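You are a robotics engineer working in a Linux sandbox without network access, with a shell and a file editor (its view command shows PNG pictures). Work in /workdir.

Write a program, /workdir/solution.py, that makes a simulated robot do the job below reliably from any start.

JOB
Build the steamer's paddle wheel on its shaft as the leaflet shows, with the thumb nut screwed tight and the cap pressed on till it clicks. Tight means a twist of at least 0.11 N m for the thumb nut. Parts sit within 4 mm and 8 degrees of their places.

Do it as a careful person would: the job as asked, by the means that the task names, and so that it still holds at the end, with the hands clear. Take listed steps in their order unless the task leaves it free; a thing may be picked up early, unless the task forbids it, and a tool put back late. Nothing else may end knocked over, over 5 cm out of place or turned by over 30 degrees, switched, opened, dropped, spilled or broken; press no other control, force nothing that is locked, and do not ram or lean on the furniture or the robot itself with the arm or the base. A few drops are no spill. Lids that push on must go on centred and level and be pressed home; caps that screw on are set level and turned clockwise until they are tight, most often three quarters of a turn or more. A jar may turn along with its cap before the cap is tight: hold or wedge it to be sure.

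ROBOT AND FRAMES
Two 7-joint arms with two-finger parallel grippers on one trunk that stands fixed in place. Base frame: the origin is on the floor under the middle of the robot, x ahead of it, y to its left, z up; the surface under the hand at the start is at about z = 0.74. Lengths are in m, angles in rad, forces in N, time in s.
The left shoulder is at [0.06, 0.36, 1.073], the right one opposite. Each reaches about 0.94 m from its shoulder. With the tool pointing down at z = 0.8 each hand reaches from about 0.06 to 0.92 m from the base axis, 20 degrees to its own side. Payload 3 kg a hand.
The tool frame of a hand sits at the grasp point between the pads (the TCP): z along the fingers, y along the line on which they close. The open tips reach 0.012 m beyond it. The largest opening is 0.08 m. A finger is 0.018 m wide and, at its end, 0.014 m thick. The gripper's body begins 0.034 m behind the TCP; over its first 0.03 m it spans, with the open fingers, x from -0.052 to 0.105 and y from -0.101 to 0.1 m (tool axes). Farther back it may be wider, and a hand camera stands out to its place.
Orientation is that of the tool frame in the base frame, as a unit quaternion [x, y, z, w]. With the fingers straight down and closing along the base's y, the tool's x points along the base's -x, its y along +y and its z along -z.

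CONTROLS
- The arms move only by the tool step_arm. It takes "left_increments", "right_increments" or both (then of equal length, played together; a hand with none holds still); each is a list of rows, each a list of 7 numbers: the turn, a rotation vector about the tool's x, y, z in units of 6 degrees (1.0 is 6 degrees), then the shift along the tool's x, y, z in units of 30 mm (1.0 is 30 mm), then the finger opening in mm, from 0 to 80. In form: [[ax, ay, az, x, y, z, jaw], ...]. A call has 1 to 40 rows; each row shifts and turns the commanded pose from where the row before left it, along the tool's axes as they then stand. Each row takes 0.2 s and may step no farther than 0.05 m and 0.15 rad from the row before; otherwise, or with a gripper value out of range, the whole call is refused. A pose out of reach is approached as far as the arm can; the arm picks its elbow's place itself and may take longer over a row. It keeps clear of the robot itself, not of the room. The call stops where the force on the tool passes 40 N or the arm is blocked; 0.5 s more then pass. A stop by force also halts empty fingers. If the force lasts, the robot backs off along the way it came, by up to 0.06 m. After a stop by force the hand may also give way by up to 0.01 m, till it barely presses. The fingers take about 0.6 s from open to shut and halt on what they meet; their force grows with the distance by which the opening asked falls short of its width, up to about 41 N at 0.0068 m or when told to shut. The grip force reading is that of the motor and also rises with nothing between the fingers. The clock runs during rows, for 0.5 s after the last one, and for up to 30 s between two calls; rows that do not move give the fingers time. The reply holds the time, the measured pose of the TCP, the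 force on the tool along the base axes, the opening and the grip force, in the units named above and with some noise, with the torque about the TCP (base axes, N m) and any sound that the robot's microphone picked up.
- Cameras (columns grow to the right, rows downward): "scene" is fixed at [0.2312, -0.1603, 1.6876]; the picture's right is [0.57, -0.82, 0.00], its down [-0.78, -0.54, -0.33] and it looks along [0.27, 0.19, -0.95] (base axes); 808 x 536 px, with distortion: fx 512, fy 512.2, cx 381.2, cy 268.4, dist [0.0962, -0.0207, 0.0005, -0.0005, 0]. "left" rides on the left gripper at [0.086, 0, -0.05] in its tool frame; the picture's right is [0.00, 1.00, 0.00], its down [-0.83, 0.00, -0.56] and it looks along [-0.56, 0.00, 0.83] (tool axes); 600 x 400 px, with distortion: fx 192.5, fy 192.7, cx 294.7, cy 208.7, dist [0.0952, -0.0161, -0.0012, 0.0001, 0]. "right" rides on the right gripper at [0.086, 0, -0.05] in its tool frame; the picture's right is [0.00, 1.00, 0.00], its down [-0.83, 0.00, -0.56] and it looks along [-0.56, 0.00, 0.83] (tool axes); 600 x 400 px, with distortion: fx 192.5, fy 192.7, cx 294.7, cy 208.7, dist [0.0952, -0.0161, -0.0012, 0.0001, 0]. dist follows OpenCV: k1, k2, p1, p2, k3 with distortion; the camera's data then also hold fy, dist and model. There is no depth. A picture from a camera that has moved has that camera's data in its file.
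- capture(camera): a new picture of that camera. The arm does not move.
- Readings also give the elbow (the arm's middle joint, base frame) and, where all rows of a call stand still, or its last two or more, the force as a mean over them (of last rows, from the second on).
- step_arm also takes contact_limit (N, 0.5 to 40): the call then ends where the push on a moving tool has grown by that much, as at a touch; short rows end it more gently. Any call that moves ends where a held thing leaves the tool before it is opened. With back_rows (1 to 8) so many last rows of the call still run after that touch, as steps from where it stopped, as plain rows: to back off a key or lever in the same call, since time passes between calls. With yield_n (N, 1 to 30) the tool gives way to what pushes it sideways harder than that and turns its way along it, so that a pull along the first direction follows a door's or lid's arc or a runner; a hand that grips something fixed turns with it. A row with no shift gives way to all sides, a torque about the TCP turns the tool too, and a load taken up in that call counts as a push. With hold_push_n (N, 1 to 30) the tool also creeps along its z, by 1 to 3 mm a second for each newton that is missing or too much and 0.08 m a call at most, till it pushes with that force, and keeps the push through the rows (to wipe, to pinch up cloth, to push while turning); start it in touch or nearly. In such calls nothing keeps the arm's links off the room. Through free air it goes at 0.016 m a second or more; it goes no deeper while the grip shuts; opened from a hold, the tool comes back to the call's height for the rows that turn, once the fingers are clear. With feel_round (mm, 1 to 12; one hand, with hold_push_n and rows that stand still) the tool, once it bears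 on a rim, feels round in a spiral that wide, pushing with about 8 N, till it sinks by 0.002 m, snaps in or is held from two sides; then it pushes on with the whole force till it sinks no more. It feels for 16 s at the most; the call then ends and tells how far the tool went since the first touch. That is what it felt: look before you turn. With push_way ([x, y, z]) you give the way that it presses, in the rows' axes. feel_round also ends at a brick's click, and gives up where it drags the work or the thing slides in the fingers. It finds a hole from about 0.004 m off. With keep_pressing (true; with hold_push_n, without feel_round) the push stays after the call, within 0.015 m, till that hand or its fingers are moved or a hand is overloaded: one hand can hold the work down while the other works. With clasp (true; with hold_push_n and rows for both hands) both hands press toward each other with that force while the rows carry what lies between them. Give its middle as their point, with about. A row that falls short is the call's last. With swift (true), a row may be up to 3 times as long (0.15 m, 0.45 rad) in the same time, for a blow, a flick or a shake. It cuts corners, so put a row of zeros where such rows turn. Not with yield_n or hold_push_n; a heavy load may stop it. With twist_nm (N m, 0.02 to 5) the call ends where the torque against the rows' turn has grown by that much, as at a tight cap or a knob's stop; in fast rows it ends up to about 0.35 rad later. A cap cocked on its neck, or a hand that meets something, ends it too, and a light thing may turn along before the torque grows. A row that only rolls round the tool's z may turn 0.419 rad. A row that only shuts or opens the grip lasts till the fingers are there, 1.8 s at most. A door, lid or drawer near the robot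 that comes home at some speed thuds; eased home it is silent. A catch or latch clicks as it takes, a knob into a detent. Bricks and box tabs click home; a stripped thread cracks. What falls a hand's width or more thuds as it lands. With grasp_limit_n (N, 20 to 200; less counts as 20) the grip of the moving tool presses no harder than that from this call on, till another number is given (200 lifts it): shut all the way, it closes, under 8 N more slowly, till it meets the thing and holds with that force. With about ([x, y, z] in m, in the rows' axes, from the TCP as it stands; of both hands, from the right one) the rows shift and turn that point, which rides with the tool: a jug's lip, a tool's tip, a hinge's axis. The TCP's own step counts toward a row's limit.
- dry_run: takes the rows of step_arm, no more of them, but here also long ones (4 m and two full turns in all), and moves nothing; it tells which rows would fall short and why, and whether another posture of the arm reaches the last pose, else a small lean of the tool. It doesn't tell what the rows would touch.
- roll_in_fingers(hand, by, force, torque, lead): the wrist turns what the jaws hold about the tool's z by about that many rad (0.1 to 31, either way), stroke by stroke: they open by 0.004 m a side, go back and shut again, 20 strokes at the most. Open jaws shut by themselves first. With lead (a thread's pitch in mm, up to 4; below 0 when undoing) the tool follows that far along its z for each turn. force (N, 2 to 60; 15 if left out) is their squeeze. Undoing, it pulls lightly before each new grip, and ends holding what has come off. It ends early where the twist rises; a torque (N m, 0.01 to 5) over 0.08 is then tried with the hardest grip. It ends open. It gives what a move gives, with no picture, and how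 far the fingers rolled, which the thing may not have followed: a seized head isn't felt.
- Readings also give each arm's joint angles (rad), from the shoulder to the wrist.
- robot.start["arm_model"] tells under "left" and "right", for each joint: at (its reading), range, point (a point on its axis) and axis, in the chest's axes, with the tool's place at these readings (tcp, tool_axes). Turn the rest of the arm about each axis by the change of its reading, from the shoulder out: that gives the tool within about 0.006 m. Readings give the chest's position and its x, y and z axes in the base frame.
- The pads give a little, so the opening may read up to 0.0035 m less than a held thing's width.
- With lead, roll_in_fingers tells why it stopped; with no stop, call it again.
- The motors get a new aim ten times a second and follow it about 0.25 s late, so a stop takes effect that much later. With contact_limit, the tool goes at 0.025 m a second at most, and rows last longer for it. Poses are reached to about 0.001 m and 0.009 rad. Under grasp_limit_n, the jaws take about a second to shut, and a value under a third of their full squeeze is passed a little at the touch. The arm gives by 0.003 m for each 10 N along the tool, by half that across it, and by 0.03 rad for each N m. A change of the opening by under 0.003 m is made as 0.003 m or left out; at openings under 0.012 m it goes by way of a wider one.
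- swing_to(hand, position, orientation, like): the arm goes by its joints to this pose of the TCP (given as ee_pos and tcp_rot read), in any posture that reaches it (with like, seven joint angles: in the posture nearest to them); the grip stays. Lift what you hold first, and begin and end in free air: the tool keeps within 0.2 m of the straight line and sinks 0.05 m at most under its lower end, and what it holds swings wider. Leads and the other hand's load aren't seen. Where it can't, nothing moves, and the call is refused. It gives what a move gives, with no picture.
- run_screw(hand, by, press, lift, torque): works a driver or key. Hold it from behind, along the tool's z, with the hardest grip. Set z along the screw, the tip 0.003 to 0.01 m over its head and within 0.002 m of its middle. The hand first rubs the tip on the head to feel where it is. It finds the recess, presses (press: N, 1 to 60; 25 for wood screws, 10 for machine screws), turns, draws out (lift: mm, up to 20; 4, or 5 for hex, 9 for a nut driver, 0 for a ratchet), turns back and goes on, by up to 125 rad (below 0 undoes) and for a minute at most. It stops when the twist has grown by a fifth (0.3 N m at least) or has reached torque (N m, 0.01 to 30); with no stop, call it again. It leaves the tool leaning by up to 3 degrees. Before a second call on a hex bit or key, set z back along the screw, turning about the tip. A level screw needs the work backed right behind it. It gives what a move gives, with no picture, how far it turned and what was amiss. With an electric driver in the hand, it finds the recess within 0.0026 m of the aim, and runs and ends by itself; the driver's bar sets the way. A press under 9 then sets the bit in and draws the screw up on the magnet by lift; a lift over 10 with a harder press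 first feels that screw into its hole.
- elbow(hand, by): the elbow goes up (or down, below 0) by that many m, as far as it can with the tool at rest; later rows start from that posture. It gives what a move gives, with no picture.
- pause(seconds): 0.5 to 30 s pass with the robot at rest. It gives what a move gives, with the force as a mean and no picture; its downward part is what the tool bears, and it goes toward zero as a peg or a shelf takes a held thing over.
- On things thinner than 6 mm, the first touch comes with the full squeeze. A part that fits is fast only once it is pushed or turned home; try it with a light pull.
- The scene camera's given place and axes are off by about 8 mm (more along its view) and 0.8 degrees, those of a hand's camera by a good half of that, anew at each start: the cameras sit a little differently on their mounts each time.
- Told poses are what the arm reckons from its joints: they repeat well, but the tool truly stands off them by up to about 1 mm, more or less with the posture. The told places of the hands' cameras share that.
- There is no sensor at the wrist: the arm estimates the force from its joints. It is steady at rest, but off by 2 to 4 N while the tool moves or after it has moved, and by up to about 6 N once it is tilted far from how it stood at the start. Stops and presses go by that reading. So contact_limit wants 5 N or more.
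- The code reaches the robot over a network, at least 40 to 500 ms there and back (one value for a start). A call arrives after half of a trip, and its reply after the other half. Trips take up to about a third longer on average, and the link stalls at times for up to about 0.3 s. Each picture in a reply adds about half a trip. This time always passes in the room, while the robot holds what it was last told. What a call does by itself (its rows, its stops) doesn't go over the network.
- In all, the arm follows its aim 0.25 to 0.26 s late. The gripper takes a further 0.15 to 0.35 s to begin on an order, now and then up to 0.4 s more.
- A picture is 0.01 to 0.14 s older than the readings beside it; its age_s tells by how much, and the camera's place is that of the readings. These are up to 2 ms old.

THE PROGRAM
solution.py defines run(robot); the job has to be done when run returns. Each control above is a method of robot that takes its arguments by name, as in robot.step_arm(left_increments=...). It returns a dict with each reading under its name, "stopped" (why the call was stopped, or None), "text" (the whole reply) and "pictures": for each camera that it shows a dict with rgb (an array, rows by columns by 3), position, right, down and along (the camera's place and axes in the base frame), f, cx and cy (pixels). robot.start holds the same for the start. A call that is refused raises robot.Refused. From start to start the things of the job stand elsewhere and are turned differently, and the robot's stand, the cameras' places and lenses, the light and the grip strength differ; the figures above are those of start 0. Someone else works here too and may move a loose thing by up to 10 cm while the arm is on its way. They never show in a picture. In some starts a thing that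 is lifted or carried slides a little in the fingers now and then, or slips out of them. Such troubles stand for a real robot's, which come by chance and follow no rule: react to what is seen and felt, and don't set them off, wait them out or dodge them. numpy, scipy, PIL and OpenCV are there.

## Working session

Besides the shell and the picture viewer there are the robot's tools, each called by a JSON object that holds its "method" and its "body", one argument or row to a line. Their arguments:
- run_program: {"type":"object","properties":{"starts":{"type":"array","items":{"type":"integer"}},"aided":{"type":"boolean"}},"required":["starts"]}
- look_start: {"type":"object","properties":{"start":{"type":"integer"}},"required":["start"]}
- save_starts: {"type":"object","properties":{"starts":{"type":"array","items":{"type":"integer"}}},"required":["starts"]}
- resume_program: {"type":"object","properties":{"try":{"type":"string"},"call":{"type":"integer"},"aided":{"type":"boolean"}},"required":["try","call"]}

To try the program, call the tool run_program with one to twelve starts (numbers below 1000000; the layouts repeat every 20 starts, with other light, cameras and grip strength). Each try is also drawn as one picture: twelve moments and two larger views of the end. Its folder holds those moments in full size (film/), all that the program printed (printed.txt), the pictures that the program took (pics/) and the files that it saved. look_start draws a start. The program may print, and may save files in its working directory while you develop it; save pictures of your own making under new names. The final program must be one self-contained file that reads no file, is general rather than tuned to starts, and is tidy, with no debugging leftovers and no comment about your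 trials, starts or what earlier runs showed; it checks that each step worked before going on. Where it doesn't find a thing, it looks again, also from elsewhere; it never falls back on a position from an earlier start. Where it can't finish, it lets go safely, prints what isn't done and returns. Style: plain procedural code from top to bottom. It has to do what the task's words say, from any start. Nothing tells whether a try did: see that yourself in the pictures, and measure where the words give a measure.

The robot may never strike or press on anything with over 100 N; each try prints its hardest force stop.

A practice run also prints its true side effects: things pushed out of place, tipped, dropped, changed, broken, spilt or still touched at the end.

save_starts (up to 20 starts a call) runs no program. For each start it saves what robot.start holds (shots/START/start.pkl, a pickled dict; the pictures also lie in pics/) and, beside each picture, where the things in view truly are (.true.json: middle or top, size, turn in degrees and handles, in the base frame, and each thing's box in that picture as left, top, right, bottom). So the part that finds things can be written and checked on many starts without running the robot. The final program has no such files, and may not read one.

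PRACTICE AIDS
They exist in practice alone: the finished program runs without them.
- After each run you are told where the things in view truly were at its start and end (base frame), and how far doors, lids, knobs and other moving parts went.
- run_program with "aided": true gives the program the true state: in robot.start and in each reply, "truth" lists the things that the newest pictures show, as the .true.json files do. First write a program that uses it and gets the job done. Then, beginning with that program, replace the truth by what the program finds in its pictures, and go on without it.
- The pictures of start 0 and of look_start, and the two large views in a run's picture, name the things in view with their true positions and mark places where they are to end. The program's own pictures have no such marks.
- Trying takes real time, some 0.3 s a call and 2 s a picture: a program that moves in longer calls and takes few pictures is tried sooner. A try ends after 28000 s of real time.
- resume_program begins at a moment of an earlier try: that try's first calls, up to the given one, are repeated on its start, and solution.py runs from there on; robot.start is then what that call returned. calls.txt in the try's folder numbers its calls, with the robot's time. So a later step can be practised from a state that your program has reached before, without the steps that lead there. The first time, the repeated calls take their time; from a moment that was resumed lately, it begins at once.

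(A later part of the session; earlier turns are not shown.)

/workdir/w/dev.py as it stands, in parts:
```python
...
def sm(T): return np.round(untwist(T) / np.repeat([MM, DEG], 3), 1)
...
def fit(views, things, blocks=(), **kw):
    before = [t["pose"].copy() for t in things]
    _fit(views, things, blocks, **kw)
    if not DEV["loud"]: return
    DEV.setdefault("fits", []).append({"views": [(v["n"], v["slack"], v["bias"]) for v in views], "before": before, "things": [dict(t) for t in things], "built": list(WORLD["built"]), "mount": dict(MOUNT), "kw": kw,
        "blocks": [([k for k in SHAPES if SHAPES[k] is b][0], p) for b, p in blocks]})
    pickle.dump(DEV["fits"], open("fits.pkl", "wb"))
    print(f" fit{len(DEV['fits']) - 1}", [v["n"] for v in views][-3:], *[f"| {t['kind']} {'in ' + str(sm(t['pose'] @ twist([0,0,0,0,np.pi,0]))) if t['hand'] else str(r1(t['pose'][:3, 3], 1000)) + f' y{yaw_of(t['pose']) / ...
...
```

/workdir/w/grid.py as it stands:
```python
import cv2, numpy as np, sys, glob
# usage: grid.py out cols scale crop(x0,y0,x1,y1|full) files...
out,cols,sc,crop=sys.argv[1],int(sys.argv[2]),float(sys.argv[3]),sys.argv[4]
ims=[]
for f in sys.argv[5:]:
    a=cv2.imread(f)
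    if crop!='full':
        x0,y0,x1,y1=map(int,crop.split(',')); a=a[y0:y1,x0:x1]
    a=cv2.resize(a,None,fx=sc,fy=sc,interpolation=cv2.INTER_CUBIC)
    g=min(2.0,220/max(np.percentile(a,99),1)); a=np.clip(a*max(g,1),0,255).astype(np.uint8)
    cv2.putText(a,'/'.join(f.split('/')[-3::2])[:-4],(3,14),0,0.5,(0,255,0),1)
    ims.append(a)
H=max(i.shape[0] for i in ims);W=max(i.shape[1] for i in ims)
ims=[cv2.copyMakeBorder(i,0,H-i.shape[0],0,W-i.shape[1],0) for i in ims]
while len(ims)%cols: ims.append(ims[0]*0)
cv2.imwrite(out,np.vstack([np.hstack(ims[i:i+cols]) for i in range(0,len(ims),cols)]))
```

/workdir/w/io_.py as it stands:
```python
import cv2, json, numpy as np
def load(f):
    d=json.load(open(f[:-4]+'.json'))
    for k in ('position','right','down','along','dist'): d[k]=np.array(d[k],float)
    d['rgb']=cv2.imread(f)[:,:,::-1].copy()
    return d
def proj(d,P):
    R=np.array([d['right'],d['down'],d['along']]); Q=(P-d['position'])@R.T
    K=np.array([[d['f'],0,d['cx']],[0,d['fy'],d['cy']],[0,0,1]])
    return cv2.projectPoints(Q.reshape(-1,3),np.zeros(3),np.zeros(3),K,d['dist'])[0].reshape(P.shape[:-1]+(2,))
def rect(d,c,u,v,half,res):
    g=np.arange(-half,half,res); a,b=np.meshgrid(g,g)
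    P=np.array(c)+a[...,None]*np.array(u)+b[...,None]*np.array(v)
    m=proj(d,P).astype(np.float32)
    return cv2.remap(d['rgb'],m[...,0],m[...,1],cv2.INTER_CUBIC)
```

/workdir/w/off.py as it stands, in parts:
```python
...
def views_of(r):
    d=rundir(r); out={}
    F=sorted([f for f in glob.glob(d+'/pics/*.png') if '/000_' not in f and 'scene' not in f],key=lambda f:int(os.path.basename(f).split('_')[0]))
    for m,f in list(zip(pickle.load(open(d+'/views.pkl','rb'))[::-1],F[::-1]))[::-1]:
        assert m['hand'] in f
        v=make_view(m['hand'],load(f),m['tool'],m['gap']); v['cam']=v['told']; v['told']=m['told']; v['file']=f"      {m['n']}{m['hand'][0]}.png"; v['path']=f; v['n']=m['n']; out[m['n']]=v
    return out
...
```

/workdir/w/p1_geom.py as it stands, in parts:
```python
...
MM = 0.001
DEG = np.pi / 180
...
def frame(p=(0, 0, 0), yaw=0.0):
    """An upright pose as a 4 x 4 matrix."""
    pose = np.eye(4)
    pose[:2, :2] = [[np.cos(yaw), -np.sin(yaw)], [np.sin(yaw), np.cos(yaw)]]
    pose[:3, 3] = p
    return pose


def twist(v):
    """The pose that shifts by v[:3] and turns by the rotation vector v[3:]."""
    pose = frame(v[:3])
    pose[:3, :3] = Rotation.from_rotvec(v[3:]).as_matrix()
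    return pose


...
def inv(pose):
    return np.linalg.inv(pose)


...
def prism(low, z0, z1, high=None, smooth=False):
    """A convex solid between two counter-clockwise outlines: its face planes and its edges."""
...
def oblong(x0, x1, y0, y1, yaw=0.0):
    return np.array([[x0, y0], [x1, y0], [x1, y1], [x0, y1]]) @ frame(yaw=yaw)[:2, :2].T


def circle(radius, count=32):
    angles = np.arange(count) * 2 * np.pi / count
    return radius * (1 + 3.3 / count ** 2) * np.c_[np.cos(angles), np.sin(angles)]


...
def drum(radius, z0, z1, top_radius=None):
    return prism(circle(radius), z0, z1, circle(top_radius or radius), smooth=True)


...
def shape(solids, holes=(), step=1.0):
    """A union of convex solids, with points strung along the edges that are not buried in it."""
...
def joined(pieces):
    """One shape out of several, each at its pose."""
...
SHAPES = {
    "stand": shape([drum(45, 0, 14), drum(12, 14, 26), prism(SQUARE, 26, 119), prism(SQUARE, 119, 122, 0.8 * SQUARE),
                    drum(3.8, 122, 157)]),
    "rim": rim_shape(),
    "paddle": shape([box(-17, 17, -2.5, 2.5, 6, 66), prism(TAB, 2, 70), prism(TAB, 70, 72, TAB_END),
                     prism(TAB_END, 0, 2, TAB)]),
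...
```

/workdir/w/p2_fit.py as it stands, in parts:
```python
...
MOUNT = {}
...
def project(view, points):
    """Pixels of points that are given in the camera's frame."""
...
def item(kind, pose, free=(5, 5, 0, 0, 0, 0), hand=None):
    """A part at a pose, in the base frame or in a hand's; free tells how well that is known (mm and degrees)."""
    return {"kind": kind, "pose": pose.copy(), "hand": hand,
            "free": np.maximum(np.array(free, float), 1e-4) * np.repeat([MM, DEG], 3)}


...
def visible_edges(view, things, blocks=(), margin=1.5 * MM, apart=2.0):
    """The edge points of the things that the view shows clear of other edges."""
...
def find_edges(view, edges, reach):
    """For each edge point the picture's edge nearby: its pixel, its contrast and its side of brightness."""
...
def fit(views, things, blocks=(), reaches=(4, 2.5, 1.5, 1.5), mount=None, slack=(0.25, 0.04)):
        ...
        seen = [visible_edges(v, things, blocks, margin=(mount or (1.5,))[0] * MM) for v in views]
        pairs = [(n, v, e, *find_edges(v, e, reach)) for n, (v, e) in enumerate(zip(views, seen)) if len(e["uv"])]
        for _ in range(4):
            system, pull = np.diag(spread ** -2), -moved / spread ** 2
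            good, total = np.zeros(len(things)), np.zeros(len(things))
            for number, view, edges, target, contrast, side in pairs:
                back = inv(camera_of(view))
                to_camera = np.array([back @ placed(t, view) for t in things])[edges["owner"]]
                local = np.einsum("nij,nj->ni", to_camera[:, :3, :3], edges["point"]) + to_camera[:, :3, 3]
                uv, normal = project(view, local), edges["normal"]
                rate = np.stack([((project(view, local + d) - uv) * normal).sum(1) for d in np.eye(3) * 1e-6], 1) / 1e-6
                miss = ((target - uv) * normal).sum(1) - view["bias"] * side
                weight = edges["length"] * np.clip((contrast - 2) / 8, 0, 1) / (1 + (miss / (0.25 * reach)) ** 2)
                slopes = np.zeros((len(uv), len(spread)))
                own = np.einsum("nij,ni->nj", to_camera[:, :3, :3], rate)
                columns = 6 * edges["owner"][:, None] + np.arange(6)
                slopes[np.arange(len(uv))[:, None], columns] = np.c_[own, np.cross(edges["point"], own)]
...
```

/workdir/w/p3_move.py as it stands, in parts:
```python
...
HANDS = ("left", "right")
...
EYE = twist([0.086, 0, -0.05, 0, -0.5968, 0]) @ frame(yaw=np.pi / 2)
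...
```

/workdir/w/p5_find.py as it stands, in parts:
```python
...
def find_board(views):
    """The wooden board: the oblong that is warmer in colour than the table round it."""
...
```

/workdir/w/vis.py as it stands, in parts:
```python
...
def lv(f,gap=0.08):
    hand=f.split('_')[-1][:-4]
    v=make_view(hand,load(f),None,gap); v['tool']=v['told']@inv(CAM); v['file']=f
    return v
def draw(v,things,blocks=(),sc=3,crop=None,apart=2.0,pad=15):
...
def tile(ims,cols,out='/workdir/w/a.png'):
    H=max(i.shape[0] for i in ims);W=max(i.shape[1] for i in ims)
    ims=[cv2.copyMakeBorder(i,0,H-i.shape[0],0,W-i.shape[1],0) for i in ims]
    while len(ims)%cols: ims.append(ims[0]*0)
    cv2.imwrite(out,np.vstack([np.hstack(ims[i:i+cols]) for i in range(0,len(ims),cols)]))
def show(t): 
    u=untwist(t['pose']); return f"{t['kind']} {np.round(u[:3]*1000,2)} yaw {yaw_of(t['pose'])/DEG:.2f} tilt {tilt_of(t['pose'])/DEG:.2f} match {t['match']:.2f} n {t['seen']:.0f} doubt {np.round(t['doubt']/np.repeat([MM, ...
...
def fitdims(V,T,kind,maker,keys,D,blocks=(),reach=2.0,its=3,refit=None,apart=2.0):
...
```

View /workdir/w/a.png

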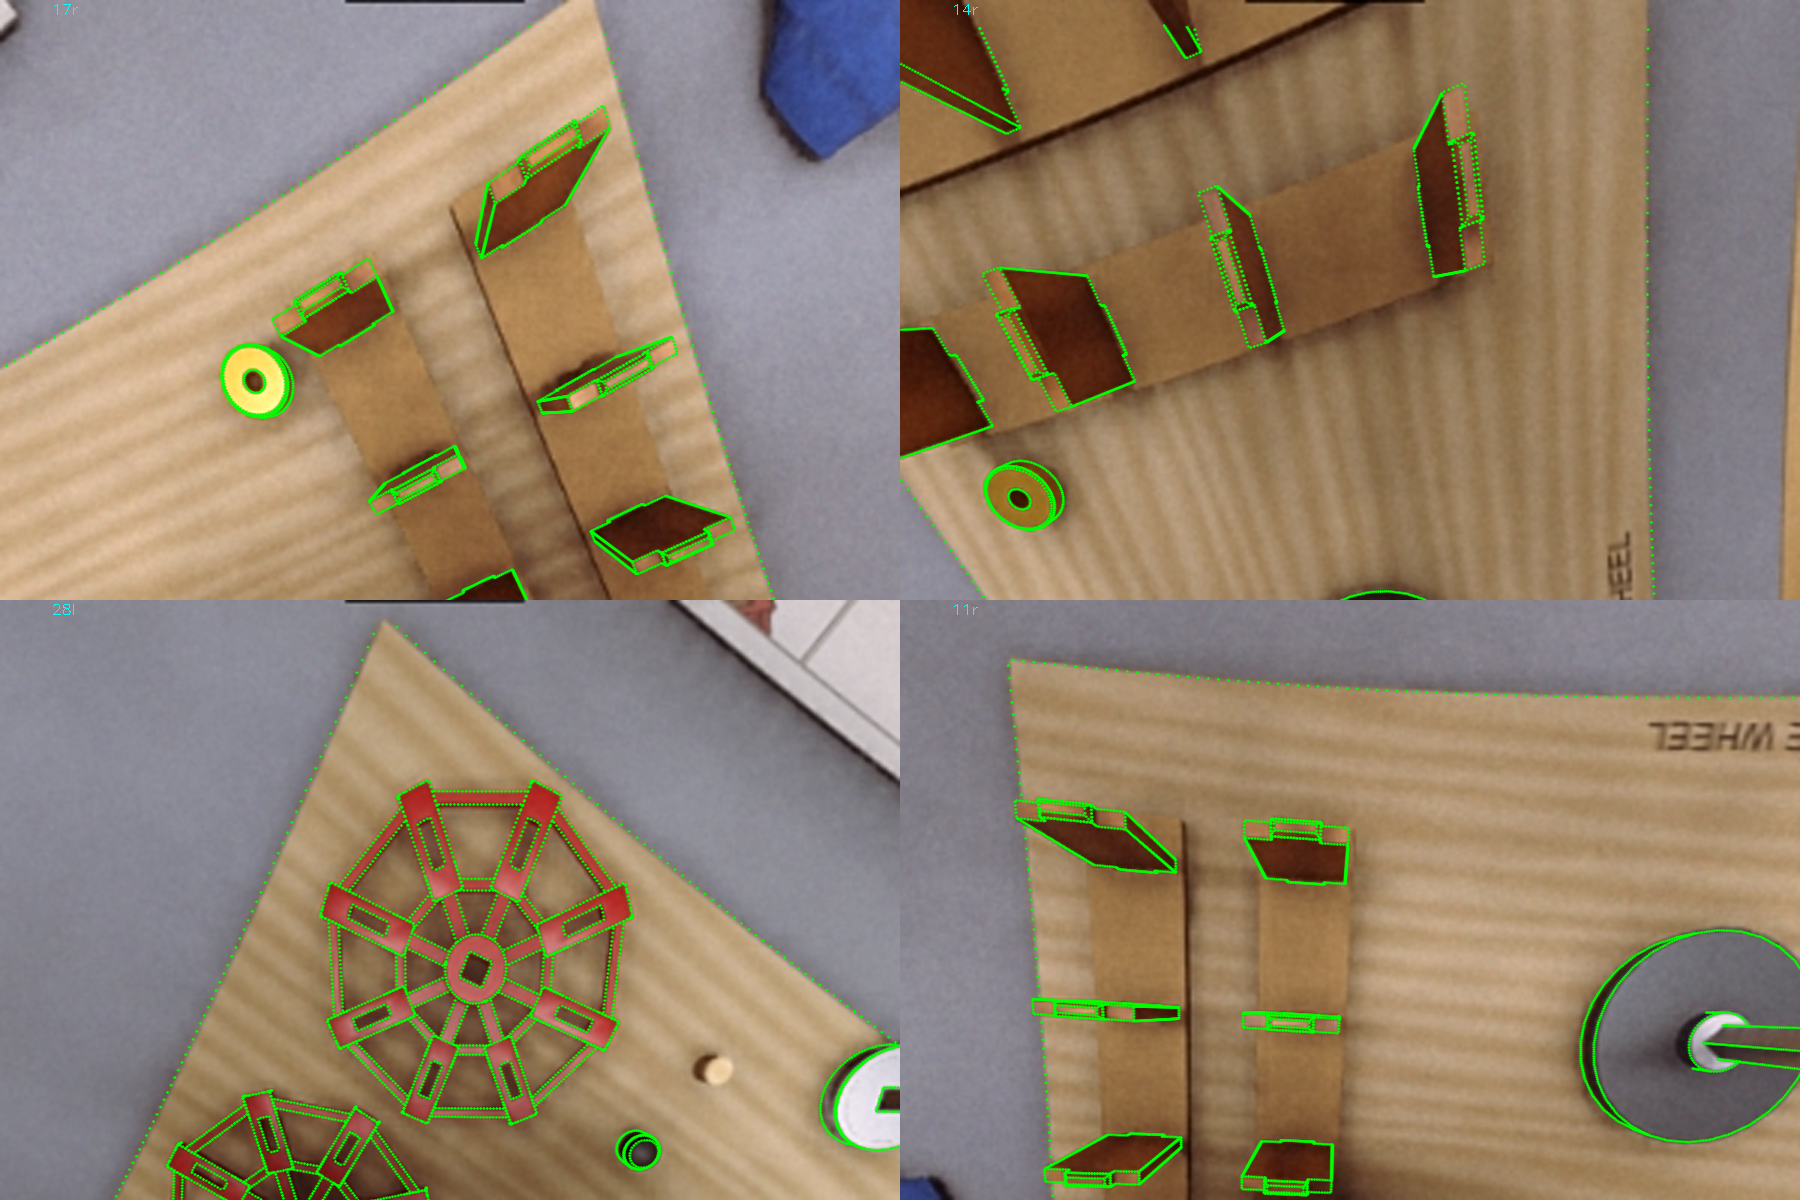

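```bash
cd /workdir; cat > w/t11.py <<'E'
from off import *
import copy
VV=views_of(9); V=[VV[n] for n in sorted(VV)[:8]]
st=pickle.load(open('runs/009_start0/state_survey.pkl','rb'))[2]
SHAPES['wheel']=joined(st['built'])
b=find_board([dict(v) for v in V[:2]]); MOUNT.clear()
fit(V,[b],reaches=(20,20,12,12,8,5,3,2),mount=(5,0.5),slack=(0.4,0.04))
T=copy.deepcopy([st['wheel']]+st['parts'])
fit(V,T,reaches=(3,2,1.5,1.5),mount=(2,0.3),slack=(0.4,0.04))
def resid(vs,T):
    out=[];R=[]
    for v in vs:
        e=visible_edges(v,T); tg,c,sd=find_edges(v,e,2); m=((tg-e['uv'])*e['normal']).sum(1)-v['bias']*sd; k=c>10
        out.append(np.mean(np.minimum(np.abs(m[k]),0.8)))
    return np.round(out,3),np.round(np.mean(out),4)
M0=dict(MOUNT)
for h in HANDS:
  for fs in (0.98,0.99,1,1.01,1.02):
    MOUNT.update(M0)
    vs=[dict(v,lens=v['lens']*[[fs,1,1],[1,fs,1],[1,1,1]]) for v in V if v['hand']==h]
    TT=copy.deepcopy([b]+T[:4]+T[4:12:3]+T[12:])
    fit(vs,TT,reaches=(4,3,2,1.5),mount=(4,0.3),slack=(0.4,0.04))
    print(h,fs,resid(vs,TT),sm(EYE@MOUNT[h]@inv(EYE)),np.round(np.std([sm(v['slack']) for v in vs],0),2),[round(t['pose'][2,3]*1000,1) for t in TT[:5]],[round(v['bias'],2) for v in vs])
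E
python3 w/t11.py 2>&1 | sed 's/np.float64//g'
```

```text
left 0.98 (array([0.295, 0.28 , 0.295, 0.289]), (0.2895)) [-3.99  1.28 -3.86  0.36 -0.17  0.06] [0.16 0.17 0.66 0.04 0.03 0.02] [(749.2), (749.1), (749.2), (748.9), (748.8)] [(0.16), (0.24), (0.19), (0.24)]
left 0.99 (array([0.266, 0.258, 0.266, 0.26 ]), (0.2622)) [-2.24  1.2  -6.02  0.33 -0.25  0.06] [0.14 0.13 0.26 0.02 0.02 0.02] [(749.1), (748.9), (749.4), (749.1), (748.8)] [(0.17), (0.21), (0.17), (0.23)]
left 1 (array([0.265, 0.253, 0.262, 0.261]), (0.2602)) [-0.4   1.19 -8.06  0.32 -0.35  0.09] [0.16 0.15 0.15 0.02 0.02 0.02] [(749.0), (749.0), (749.4), (749.1), (748.8)] [(0.17), (0.2), (0.18), (0.23)]
left 1.01 (array([0.26 , 0.249, 0.277, 0.262]), (0.2623)) [  1.45   1.16 -10.01   0.3   -0.46   0.18] [0.16 0.23 0.48 0.04 0.02 0.01] [(748.8), (749.4), (749.4), (749.1), (748.9)] [(0.17), (0.18), (0.2), (0.23)]
left 1.02 (array([0.278, 0.27 , 0.318, 0.286]), (0.288)) [  3.21   1.25 -11.78   0.3   -0.55   0.2 ] [0.23 0.31 0.81 0.07 0.03 0.01] [(748.4), (749.9), (749.2), (748.9), (748.8)] [(0.18), (0.17), (0.21), (0.24)]
right 0.98 (array([0.372, 0.431, 0.393, 0.483]), (0.4198)) [-7.95 -2.72  5.52  0.4  -0.03  0.03] [0.07 0.53 0.7  0.07 0.06 0.05] [(750.0), (749.4), (747.7), (746.9), (748.9)] [(0.12), (0.06), (-0.17), (-0.01)]
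right 0.99 (array([0.318, 0.323, 0.351, 0.396]), (0.347)) [-6.59 -3.36  3.97  0.28 -0.06 -0.01] [0.12 0.36 0.4  0.04 0.07 0.04] [(749.6), (749.8), (747.8), (747.0), (749.2)] [(0.13), (0.11), (-0.04), (0.04)]
right 1 (array([0.345, 0.354, 0.353, 0.4  ]), (0.3631)) [-5.22 -3.06  2.39  0.33 -0.1   0.01] [0.34 0.38 0.46 0.06 0.1  0.04] [(749.2), (749.8), (748.1), (747.6), (749.2)] [(0.32), (0.11), (0.06), (0.14)]
right 1.01 (array([0.238, 0.23 , 0.248, 0.233]), (0.2375)) [-3.85 -3.67  0.68  0.22 -0.14 -0.01] [0.16 0.15 0.31 0.01 0.09 0.03] [(748.3), (750.4), (749.1), (749.3), (749.1)] [(0.0), (-0.07), (-0.05), (-0.09)]
right 1.02 (array([0.488, 0.241, 0.289, 0.252]), (0.3176)) [-2.25 -3.38 -0.79  0.24 -0.24  0.05] [0.28 0.16 0.21 0.05 0.11 0.03] [(748.0), (750.7), (748.8), (749.3), (749.2)] [(0.43), (-0.07), (-0.05), (-0.09)]
```

```bash
cd /workdir; cat > w/t12.py <<'E'
from off import *
import copy
VV=views_of(9); V=[VV[n] for n in sorted(VV)[:8]]
st=pickle.load(open('runs/009_start0/state_survey.pkl','rb'))[2]
SHAPES['wheel']=joined(st['built'])
b=find_board([dict(v) for v in V[:2]]); MOUNT.clear()
fit(V,[b],reaches=(20,20,12,12,8,5,3,2),mount=(5,0.5),slack=(0.4,0.04))
T=copy.deepcopy([b,st['wheel']]+st['parts'])
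ims=[]
for h in HANDS:
  vs=[v for v in V if v['hand']==h]; TT=copy.deepcopy(T)
  fit(vs,TT,reaches=(4,3,2,1.5),mount=(4,0.3),slack=(0.4,0.04))
  for v in vs:
    e=visible_edges(v,TT); tg,c,sd=find_edges(v,e,2); m=((tg-e['uv'])*e['normal']).sum(1)-v['bias']*sd; k=c>10
    im=v['rgb'][:,:,::-1]//2
    r=e['uv']-v['lens'][:2,2]; s=m*np.sign((r*e['normal']).sum(1))
    for u,x in zip(e['uv'][k],s[k]):
        x=np.clip(x/0.8,-1,1); cv2.circle(im,tuple(np.round(u).astype(int)),1,(int(255*min(1,1-x)),int(255*(1-abs(x))),int(255*min(1,1+x))),-1)
    ims.append(im)
tile(ims,3)
E
python3 w/t12.py; cat runs/009_start0/pics/003_right.json; echo; cat runs/009_start0/pics/020_right.json
```

```text
{"position": [0.5362, -0.2203, 1.1403], "right": [0.0015, 1.0, -0.002], "down": [0.9783, -0.0011, 0.2071], "along": [0.2071, -0.0022, -0.9783], "f": 192.5, "cx": 294.7, "cy": 208.7, "fy": 192.7, "dist": [0.0952, -0.0161, -0.0012, 0.0001, 0], "model": "radial", "age_s": 0.098}
{"position": [0.5682, -0.1945, 1.0225], "right": [-0.4997, -0.8661, -0.0032], "down": [-0.817, 0.4701, 0.334], "along": [-0.2877, 0.1696, -0.9426], "f": 192.5, "cx": 294.7, "cy": 208.7, "fy": 192.7, "dist": [0.0952, -0.0161, -0.0012, 0.0001, 0], "model": "radial", "age_s": 0.071}
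```

View /workdir/w/a.png

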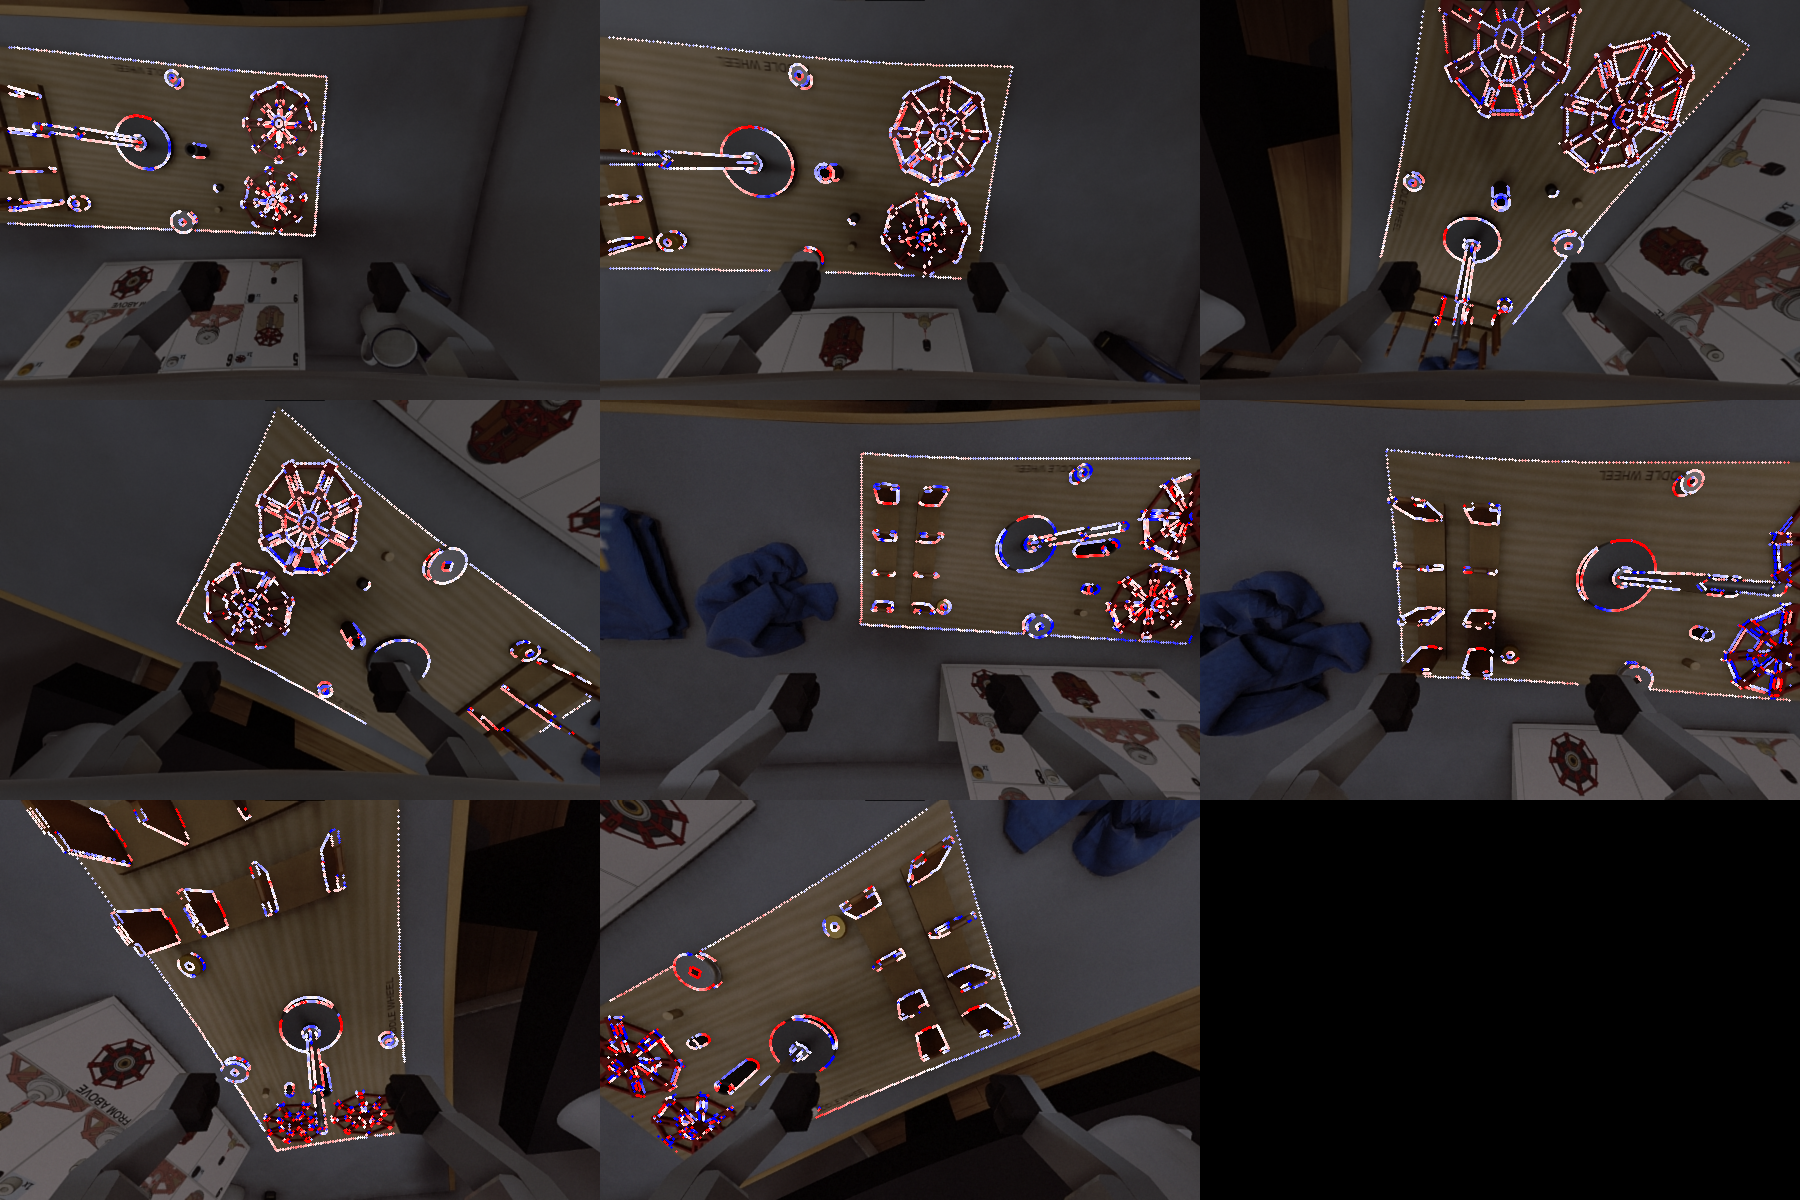

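```bash
cd /workdir; cat > w/t13.py <<'E'
from off import *
import copy
from scipy.optimize import least_squares
VV=views_of(9); V=[VV[n] for n in sorted(VV)[:8]]
st=pickle.load(open('runs/009_start0/state_survey.pkl','rb'))[2]
SHAPES['wheel']=joined(st['built'])
b=find_board([dict(v) for v in V[:2]]); MOUNT.clear()
fit(V,[b],reaches=(20,20,12,12,8,5,3,2,6,4,3,2),mount=(5,0.5),slack=(0.4,0.04))
T=copy.deepcopy([b]+st['parts'])
M0=dict(MOUNT)
for h in HANDS:
 for sig in ([1e-6]*4,[.02,1e-6,1e-6,1e-6],[.02,3,3,.02]):
  MOUNT.update(M0)
  vs=[dict(v) for v in V if v['hand']==h]; TT=copy.deepcopy(T); L=np.zeros(4); l0,d0=vs[0]['lens'],vs[0]['dist']
  fit(vs,TT,reaches=(4,3),mount=(4,0.3),slack=(0.4,0.04))
  def lens(v,L): return dict(v,lens=l0*[[1+L[0],1,1],[1,1+L[0],1],[1,1,1]]+[[0,0,L[1]],[0,0,L[2]],[0,0,0]],dist=d0+[L[3],0,0,0,0])
  for reach in (3,3,2,2,1.5):
    vs=[lens(v,L) for v in vs]
    E=[visible_edges(v,TT) for v in vs]; Fd=[find_edges(v,e,reach) for v,e in zip(vs,E)]
    def res(x,prior=True):
        out=[]
        P=np.array([t['pose']@twist(np.r_[x[10+4*i:13+4*i]*MM,0,0,x[13+4*i]*DEG]) for i,t in enumerate(TT)]); k=10+4*len(TT)
        for j,(v,e,(tg,c,sd)) in enumerate(zip(vs,E,Fd)):
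            y=x[k+7*j:k+7*j+7]
            M=inv(v['told']@MOUNT[h]@twist(x[4:10]*np.repeat([MM,DEG],3))@twist(y[:6]*np.repeat([MM,DEG],3)))@P
            M=M[e['owner']]; loc=np.einsum('nij,nj->ni',M[:,:3,:3],e['point'])+M[:,:3,3]
            m=((tg-project(lens(v,x[:4]*sig),loc))*e['normal']).sum(1)-y[6]*sd; out.append(m[c>10]); 
        out=np.concatenate(out)
        if not prior: return out
        return np.r_[np.sign(out)*np.sqrt(np.log1p((out/.4)**2))*.4,x[:4],x[4:10]/5,x[10:k]/2,(x[k:].reshape(-1,7)/[.3,.3,.3,.04,.04,.04,.3]).ravel()]
    x=np.zeros(10+4*len(TT)+7*len(vs)); x[:4]=L/sig
    x=least_squares(res,x,max_nfev=8).x; r=res(x,False); L=x[:4]*sig
    MOUNT[h]=MOUNT[h]@twist(x[4:10]*np.repeat([MM,DEG],3))
    for i,t in enumerate(TT): t['pose']=t['pose']@twist(np.r_[x[10+4*i:13+4*i]*MM,0,0,x[13+4*i]*DEG])
    for j,v in enumerate(vs): v['slack']=twist(x[10+4*len(TT)+7*j:][:6]*np.repeat([MM,DEG],3))
  print(h,np.round(L,4),np.mean(np.minimum(np.abs(r),.8)).round(3),sm(EYE@MOUNT[h]@inv(EYE)),np.round(np.std([sm(v['slack']) for v in vs],0),2),np.round([t['pose'][2,3]*1000 for t in TT[:5]],1))
E
time python3 w/t13.py
```

```text
left [ 0. -0.  0. -0.] 0.261 [-0.31  1.21 -8.55  0.33 -0.34  0.09] [0.   0.   0.01 0.01 0.01 0.01] [749.3 750.  749.8 748.5 751. ]
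left [ 0.0005  0.     -0.     -0.    ] 0.241 [-0.07  1.18 -8.96  0.31 -0.36  0.15] [0.14 0.06 0.16 0.02 0.01 0.01] [749.7 750.3 750.1 748.4 751.4]
left [-0.0007 -0.2609 -0.1555 -0.0005] 0.241 [-0.19  0.81 -8.44  0.31 -0.33  0.13] [0.08 0.05 0.12 0.02 0.01 0.  ] [749.8 750.2 750.  748.3 751.4]
right [ 0. -0. -0.  0.] 0.221 [-5.54 -3.72  2.82  0.18 -0.06  0.13] [0.15 0.18 0.09 0.01 0.07 0.04] [748.3 749.7 749.7 749.4 750.5]
right [ 0.0038 -0.      0.      0.    ] 0.22 [-5.15 -3.77  2.74  0.16 -0.09  0.16] [0.18 0.17 0.16 0.01 0.07 0.04] [747.5 748.8 749.  748.8 749.9]
right [ 0.0065 -0.2846  0.3921  0.0026] 0.218 [-4.97 -4.    1.28  0.2  -0.11 -0.01] [0.27 0.25 0.26 0.01 0.04 0.03] [747.6 748.2 748.3 748.6 750.4]
real	1m20.383s
user	2m25.831s
sys	0m0.662s
```

```bash
cd /workdir; python3 w/grid.py w/b.png 3 5 235,0,355,120 runs/007_start3/pics/038_left.png; python3 w/grid.py w/c.png 4 5 255,170,335,290 runs/007_start3/pics/0{38,30,28}_left.png runs/009_start0/pics/079_right.png; python3 w/grid.py w/a.png 3 3 0,200,200,400 runs/007_start3/pics/060_left.png; python3 -c "
import cv2,numpy as np
a,b,c=[cv2.imread('w/'+x+'.png') for x in 'abc']
a=np.hstack([a[:600,:600],b[:600,:600]])
W=max(i.shape[1] for i in (a,c))
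cv2.imwrite('w/a.png',np.vstack([cv2.copyMakeBorder(i,0,0,0,W-i.shape[1],0) for i in (a,c)]))"
```

```text
(no output)
```

View /workdir/w/a.png

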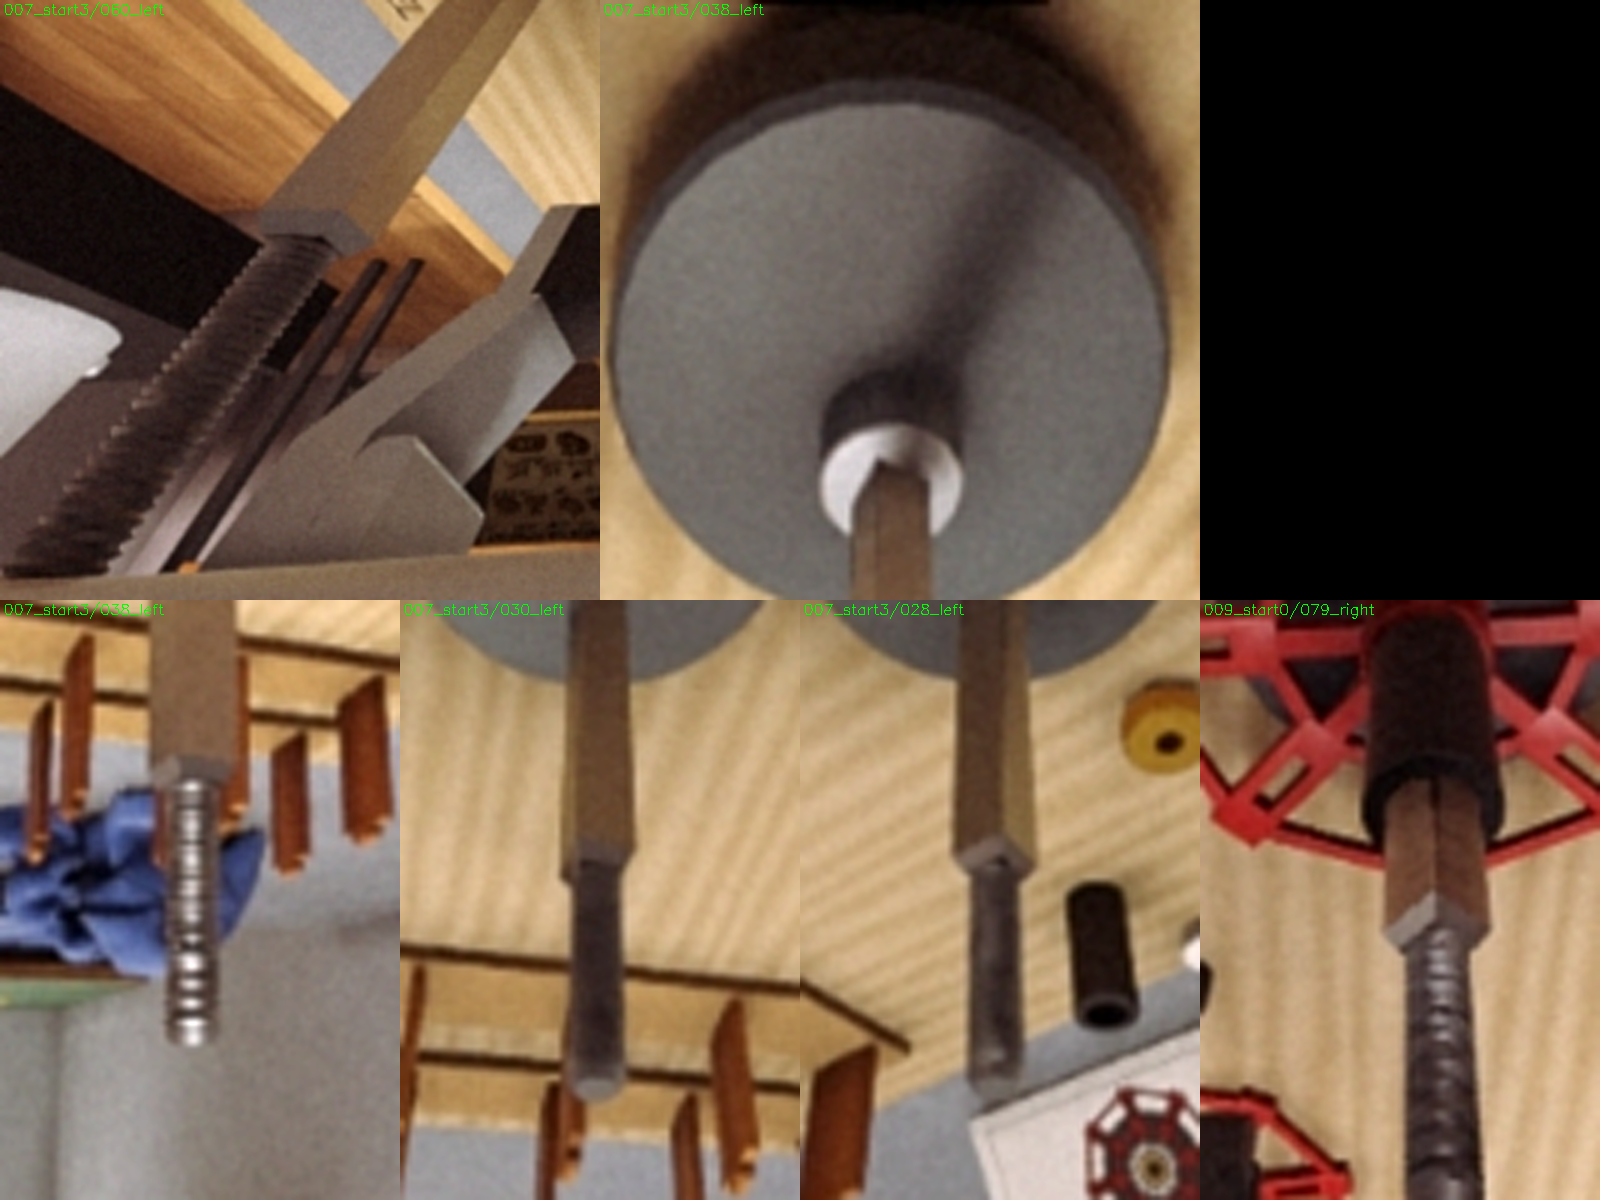

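```bash
cd /workdir; cat > w/t14.py <<'E'
from vis import *
import glob,pickle
F=sorted(glob.glob('runs/007_start3/pics/*_left.png'))[1:]
VV=[lv(f) for f in F]
MOUNT.update(pickle.load(open('w/mount7.pkl','rb')))
V=VV[8:16]+VV[19:21]
def st(D):
    q=oblong(-D['sq'],D['sq'],-D['sq'],D['sq']); q2=oblong(-D['sq2'],D['sq2'],-D['sq2'],D['sq2'])
    return shape([drum(D['base'],0,D['b1']),drum(D['base'],D['b1'],D['bt'],D['b2']),drum(D['sh'],D['bt'],D['sht']),prism(q,D['sht'],D['sq1']),prism(q,D['sq1'],D['sqt'],q2),drum(D['th'],D['sqt'],D['t1']),drum(D['th'],D['t1'],D['top'],D['t2'])])
D=dict(base=45,b1=12,bt=14,b2=43,sh=12,sht=26,sq=4.85,sq2=3.8,sq1=119.5,sqt=122,th=3.8,t1=156,t2=2.8,top=157); SHAPES['stand']=st(D)
T=[item('stand',frame((.5695,-.02,.7486),83*DEG),(5,5,0,0,0,3))]
def refit(): fit(V,T,reaches=(2.5,1.5,))
fitdims(V,T,'stand',st,list(D),D,its=5,refit=refit,reach=1.5,apart=1)
print(show(T[0]))
tile([draw(v,T,sc=4,crop=(240,0,350,300),apart=0) for v in [V[i] for i in (0,2,4,5)]],5)
E
python3 w/t14.py
```

```text
{'base': 45.16, 'b1': 12.31, 'bt': 14.19, 'b2': 43.92, 'sh': 11.96, 'sht': 25.59, 'sq': 4.85, 'sq2': 3.42, 'sq1': 119.96, 'sqt': 121.67, 'th': 3.7, 't1': 156.43, 't2': 3.24, 'top': 156.51} mad 0.369
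{'base': 45.26, 'b1': 12.51, 'bt': 14.46, 'b2': 44.23, 'sh': 12.0, 'sht': 25.03, 'sq': 4.88, 'sq2': 3.08, 'sq1': 120.67, 'sqt': 121.38, 'th': 3.62, 't1': 156.36, 't2': 3.24, 'top': 156.49} mad 0.305
{'base': 45.36, 'b1': 12.67, 'bt': 14.49, 'b2': 44.35, 'sh': 12.02, 'sht': 24.68, 'sq': 4.91, 'sq2': 3.0, 'sq1': 121.19, 'sqt': 121.13, 'th': 3.66, 't1': 156.34, 't2': 3.12, 'top': 156.42} mad 0.269
{'base': 45.43, 'b1': 12.78, 'bt': 14.45, 'b2': 44.42, 'sh': 11.99, 'sht': 24.57, 'sq': 4.93, 'sq2': 3.0, 'sq1': 121.29, 'sqt': 121.13, 'th': 3.67, 't1': 156.43, 't2': 3.11, 'top': 156.36} mad 0.252
{'base': 45.51, 'b1': 12.84, 'bt': 14.31, 'b2': 44.58, 'sh': 11.94, 'sht': 24.48, 'sq': 4.96, 'sq2': 3.0, 'sq1': 121.38, 'sqt': 121.13, 'th': 3.74, 't1': 156.52, 't2': 3.11, 'top': 156.36} mad 0.254
stand [569.73 -19.95 748.6 ] yaw 82.82 tilt 0.00 match 0.79 n 6980 doubt [0.1  0.1  0.   0.   0.   0.24]
```

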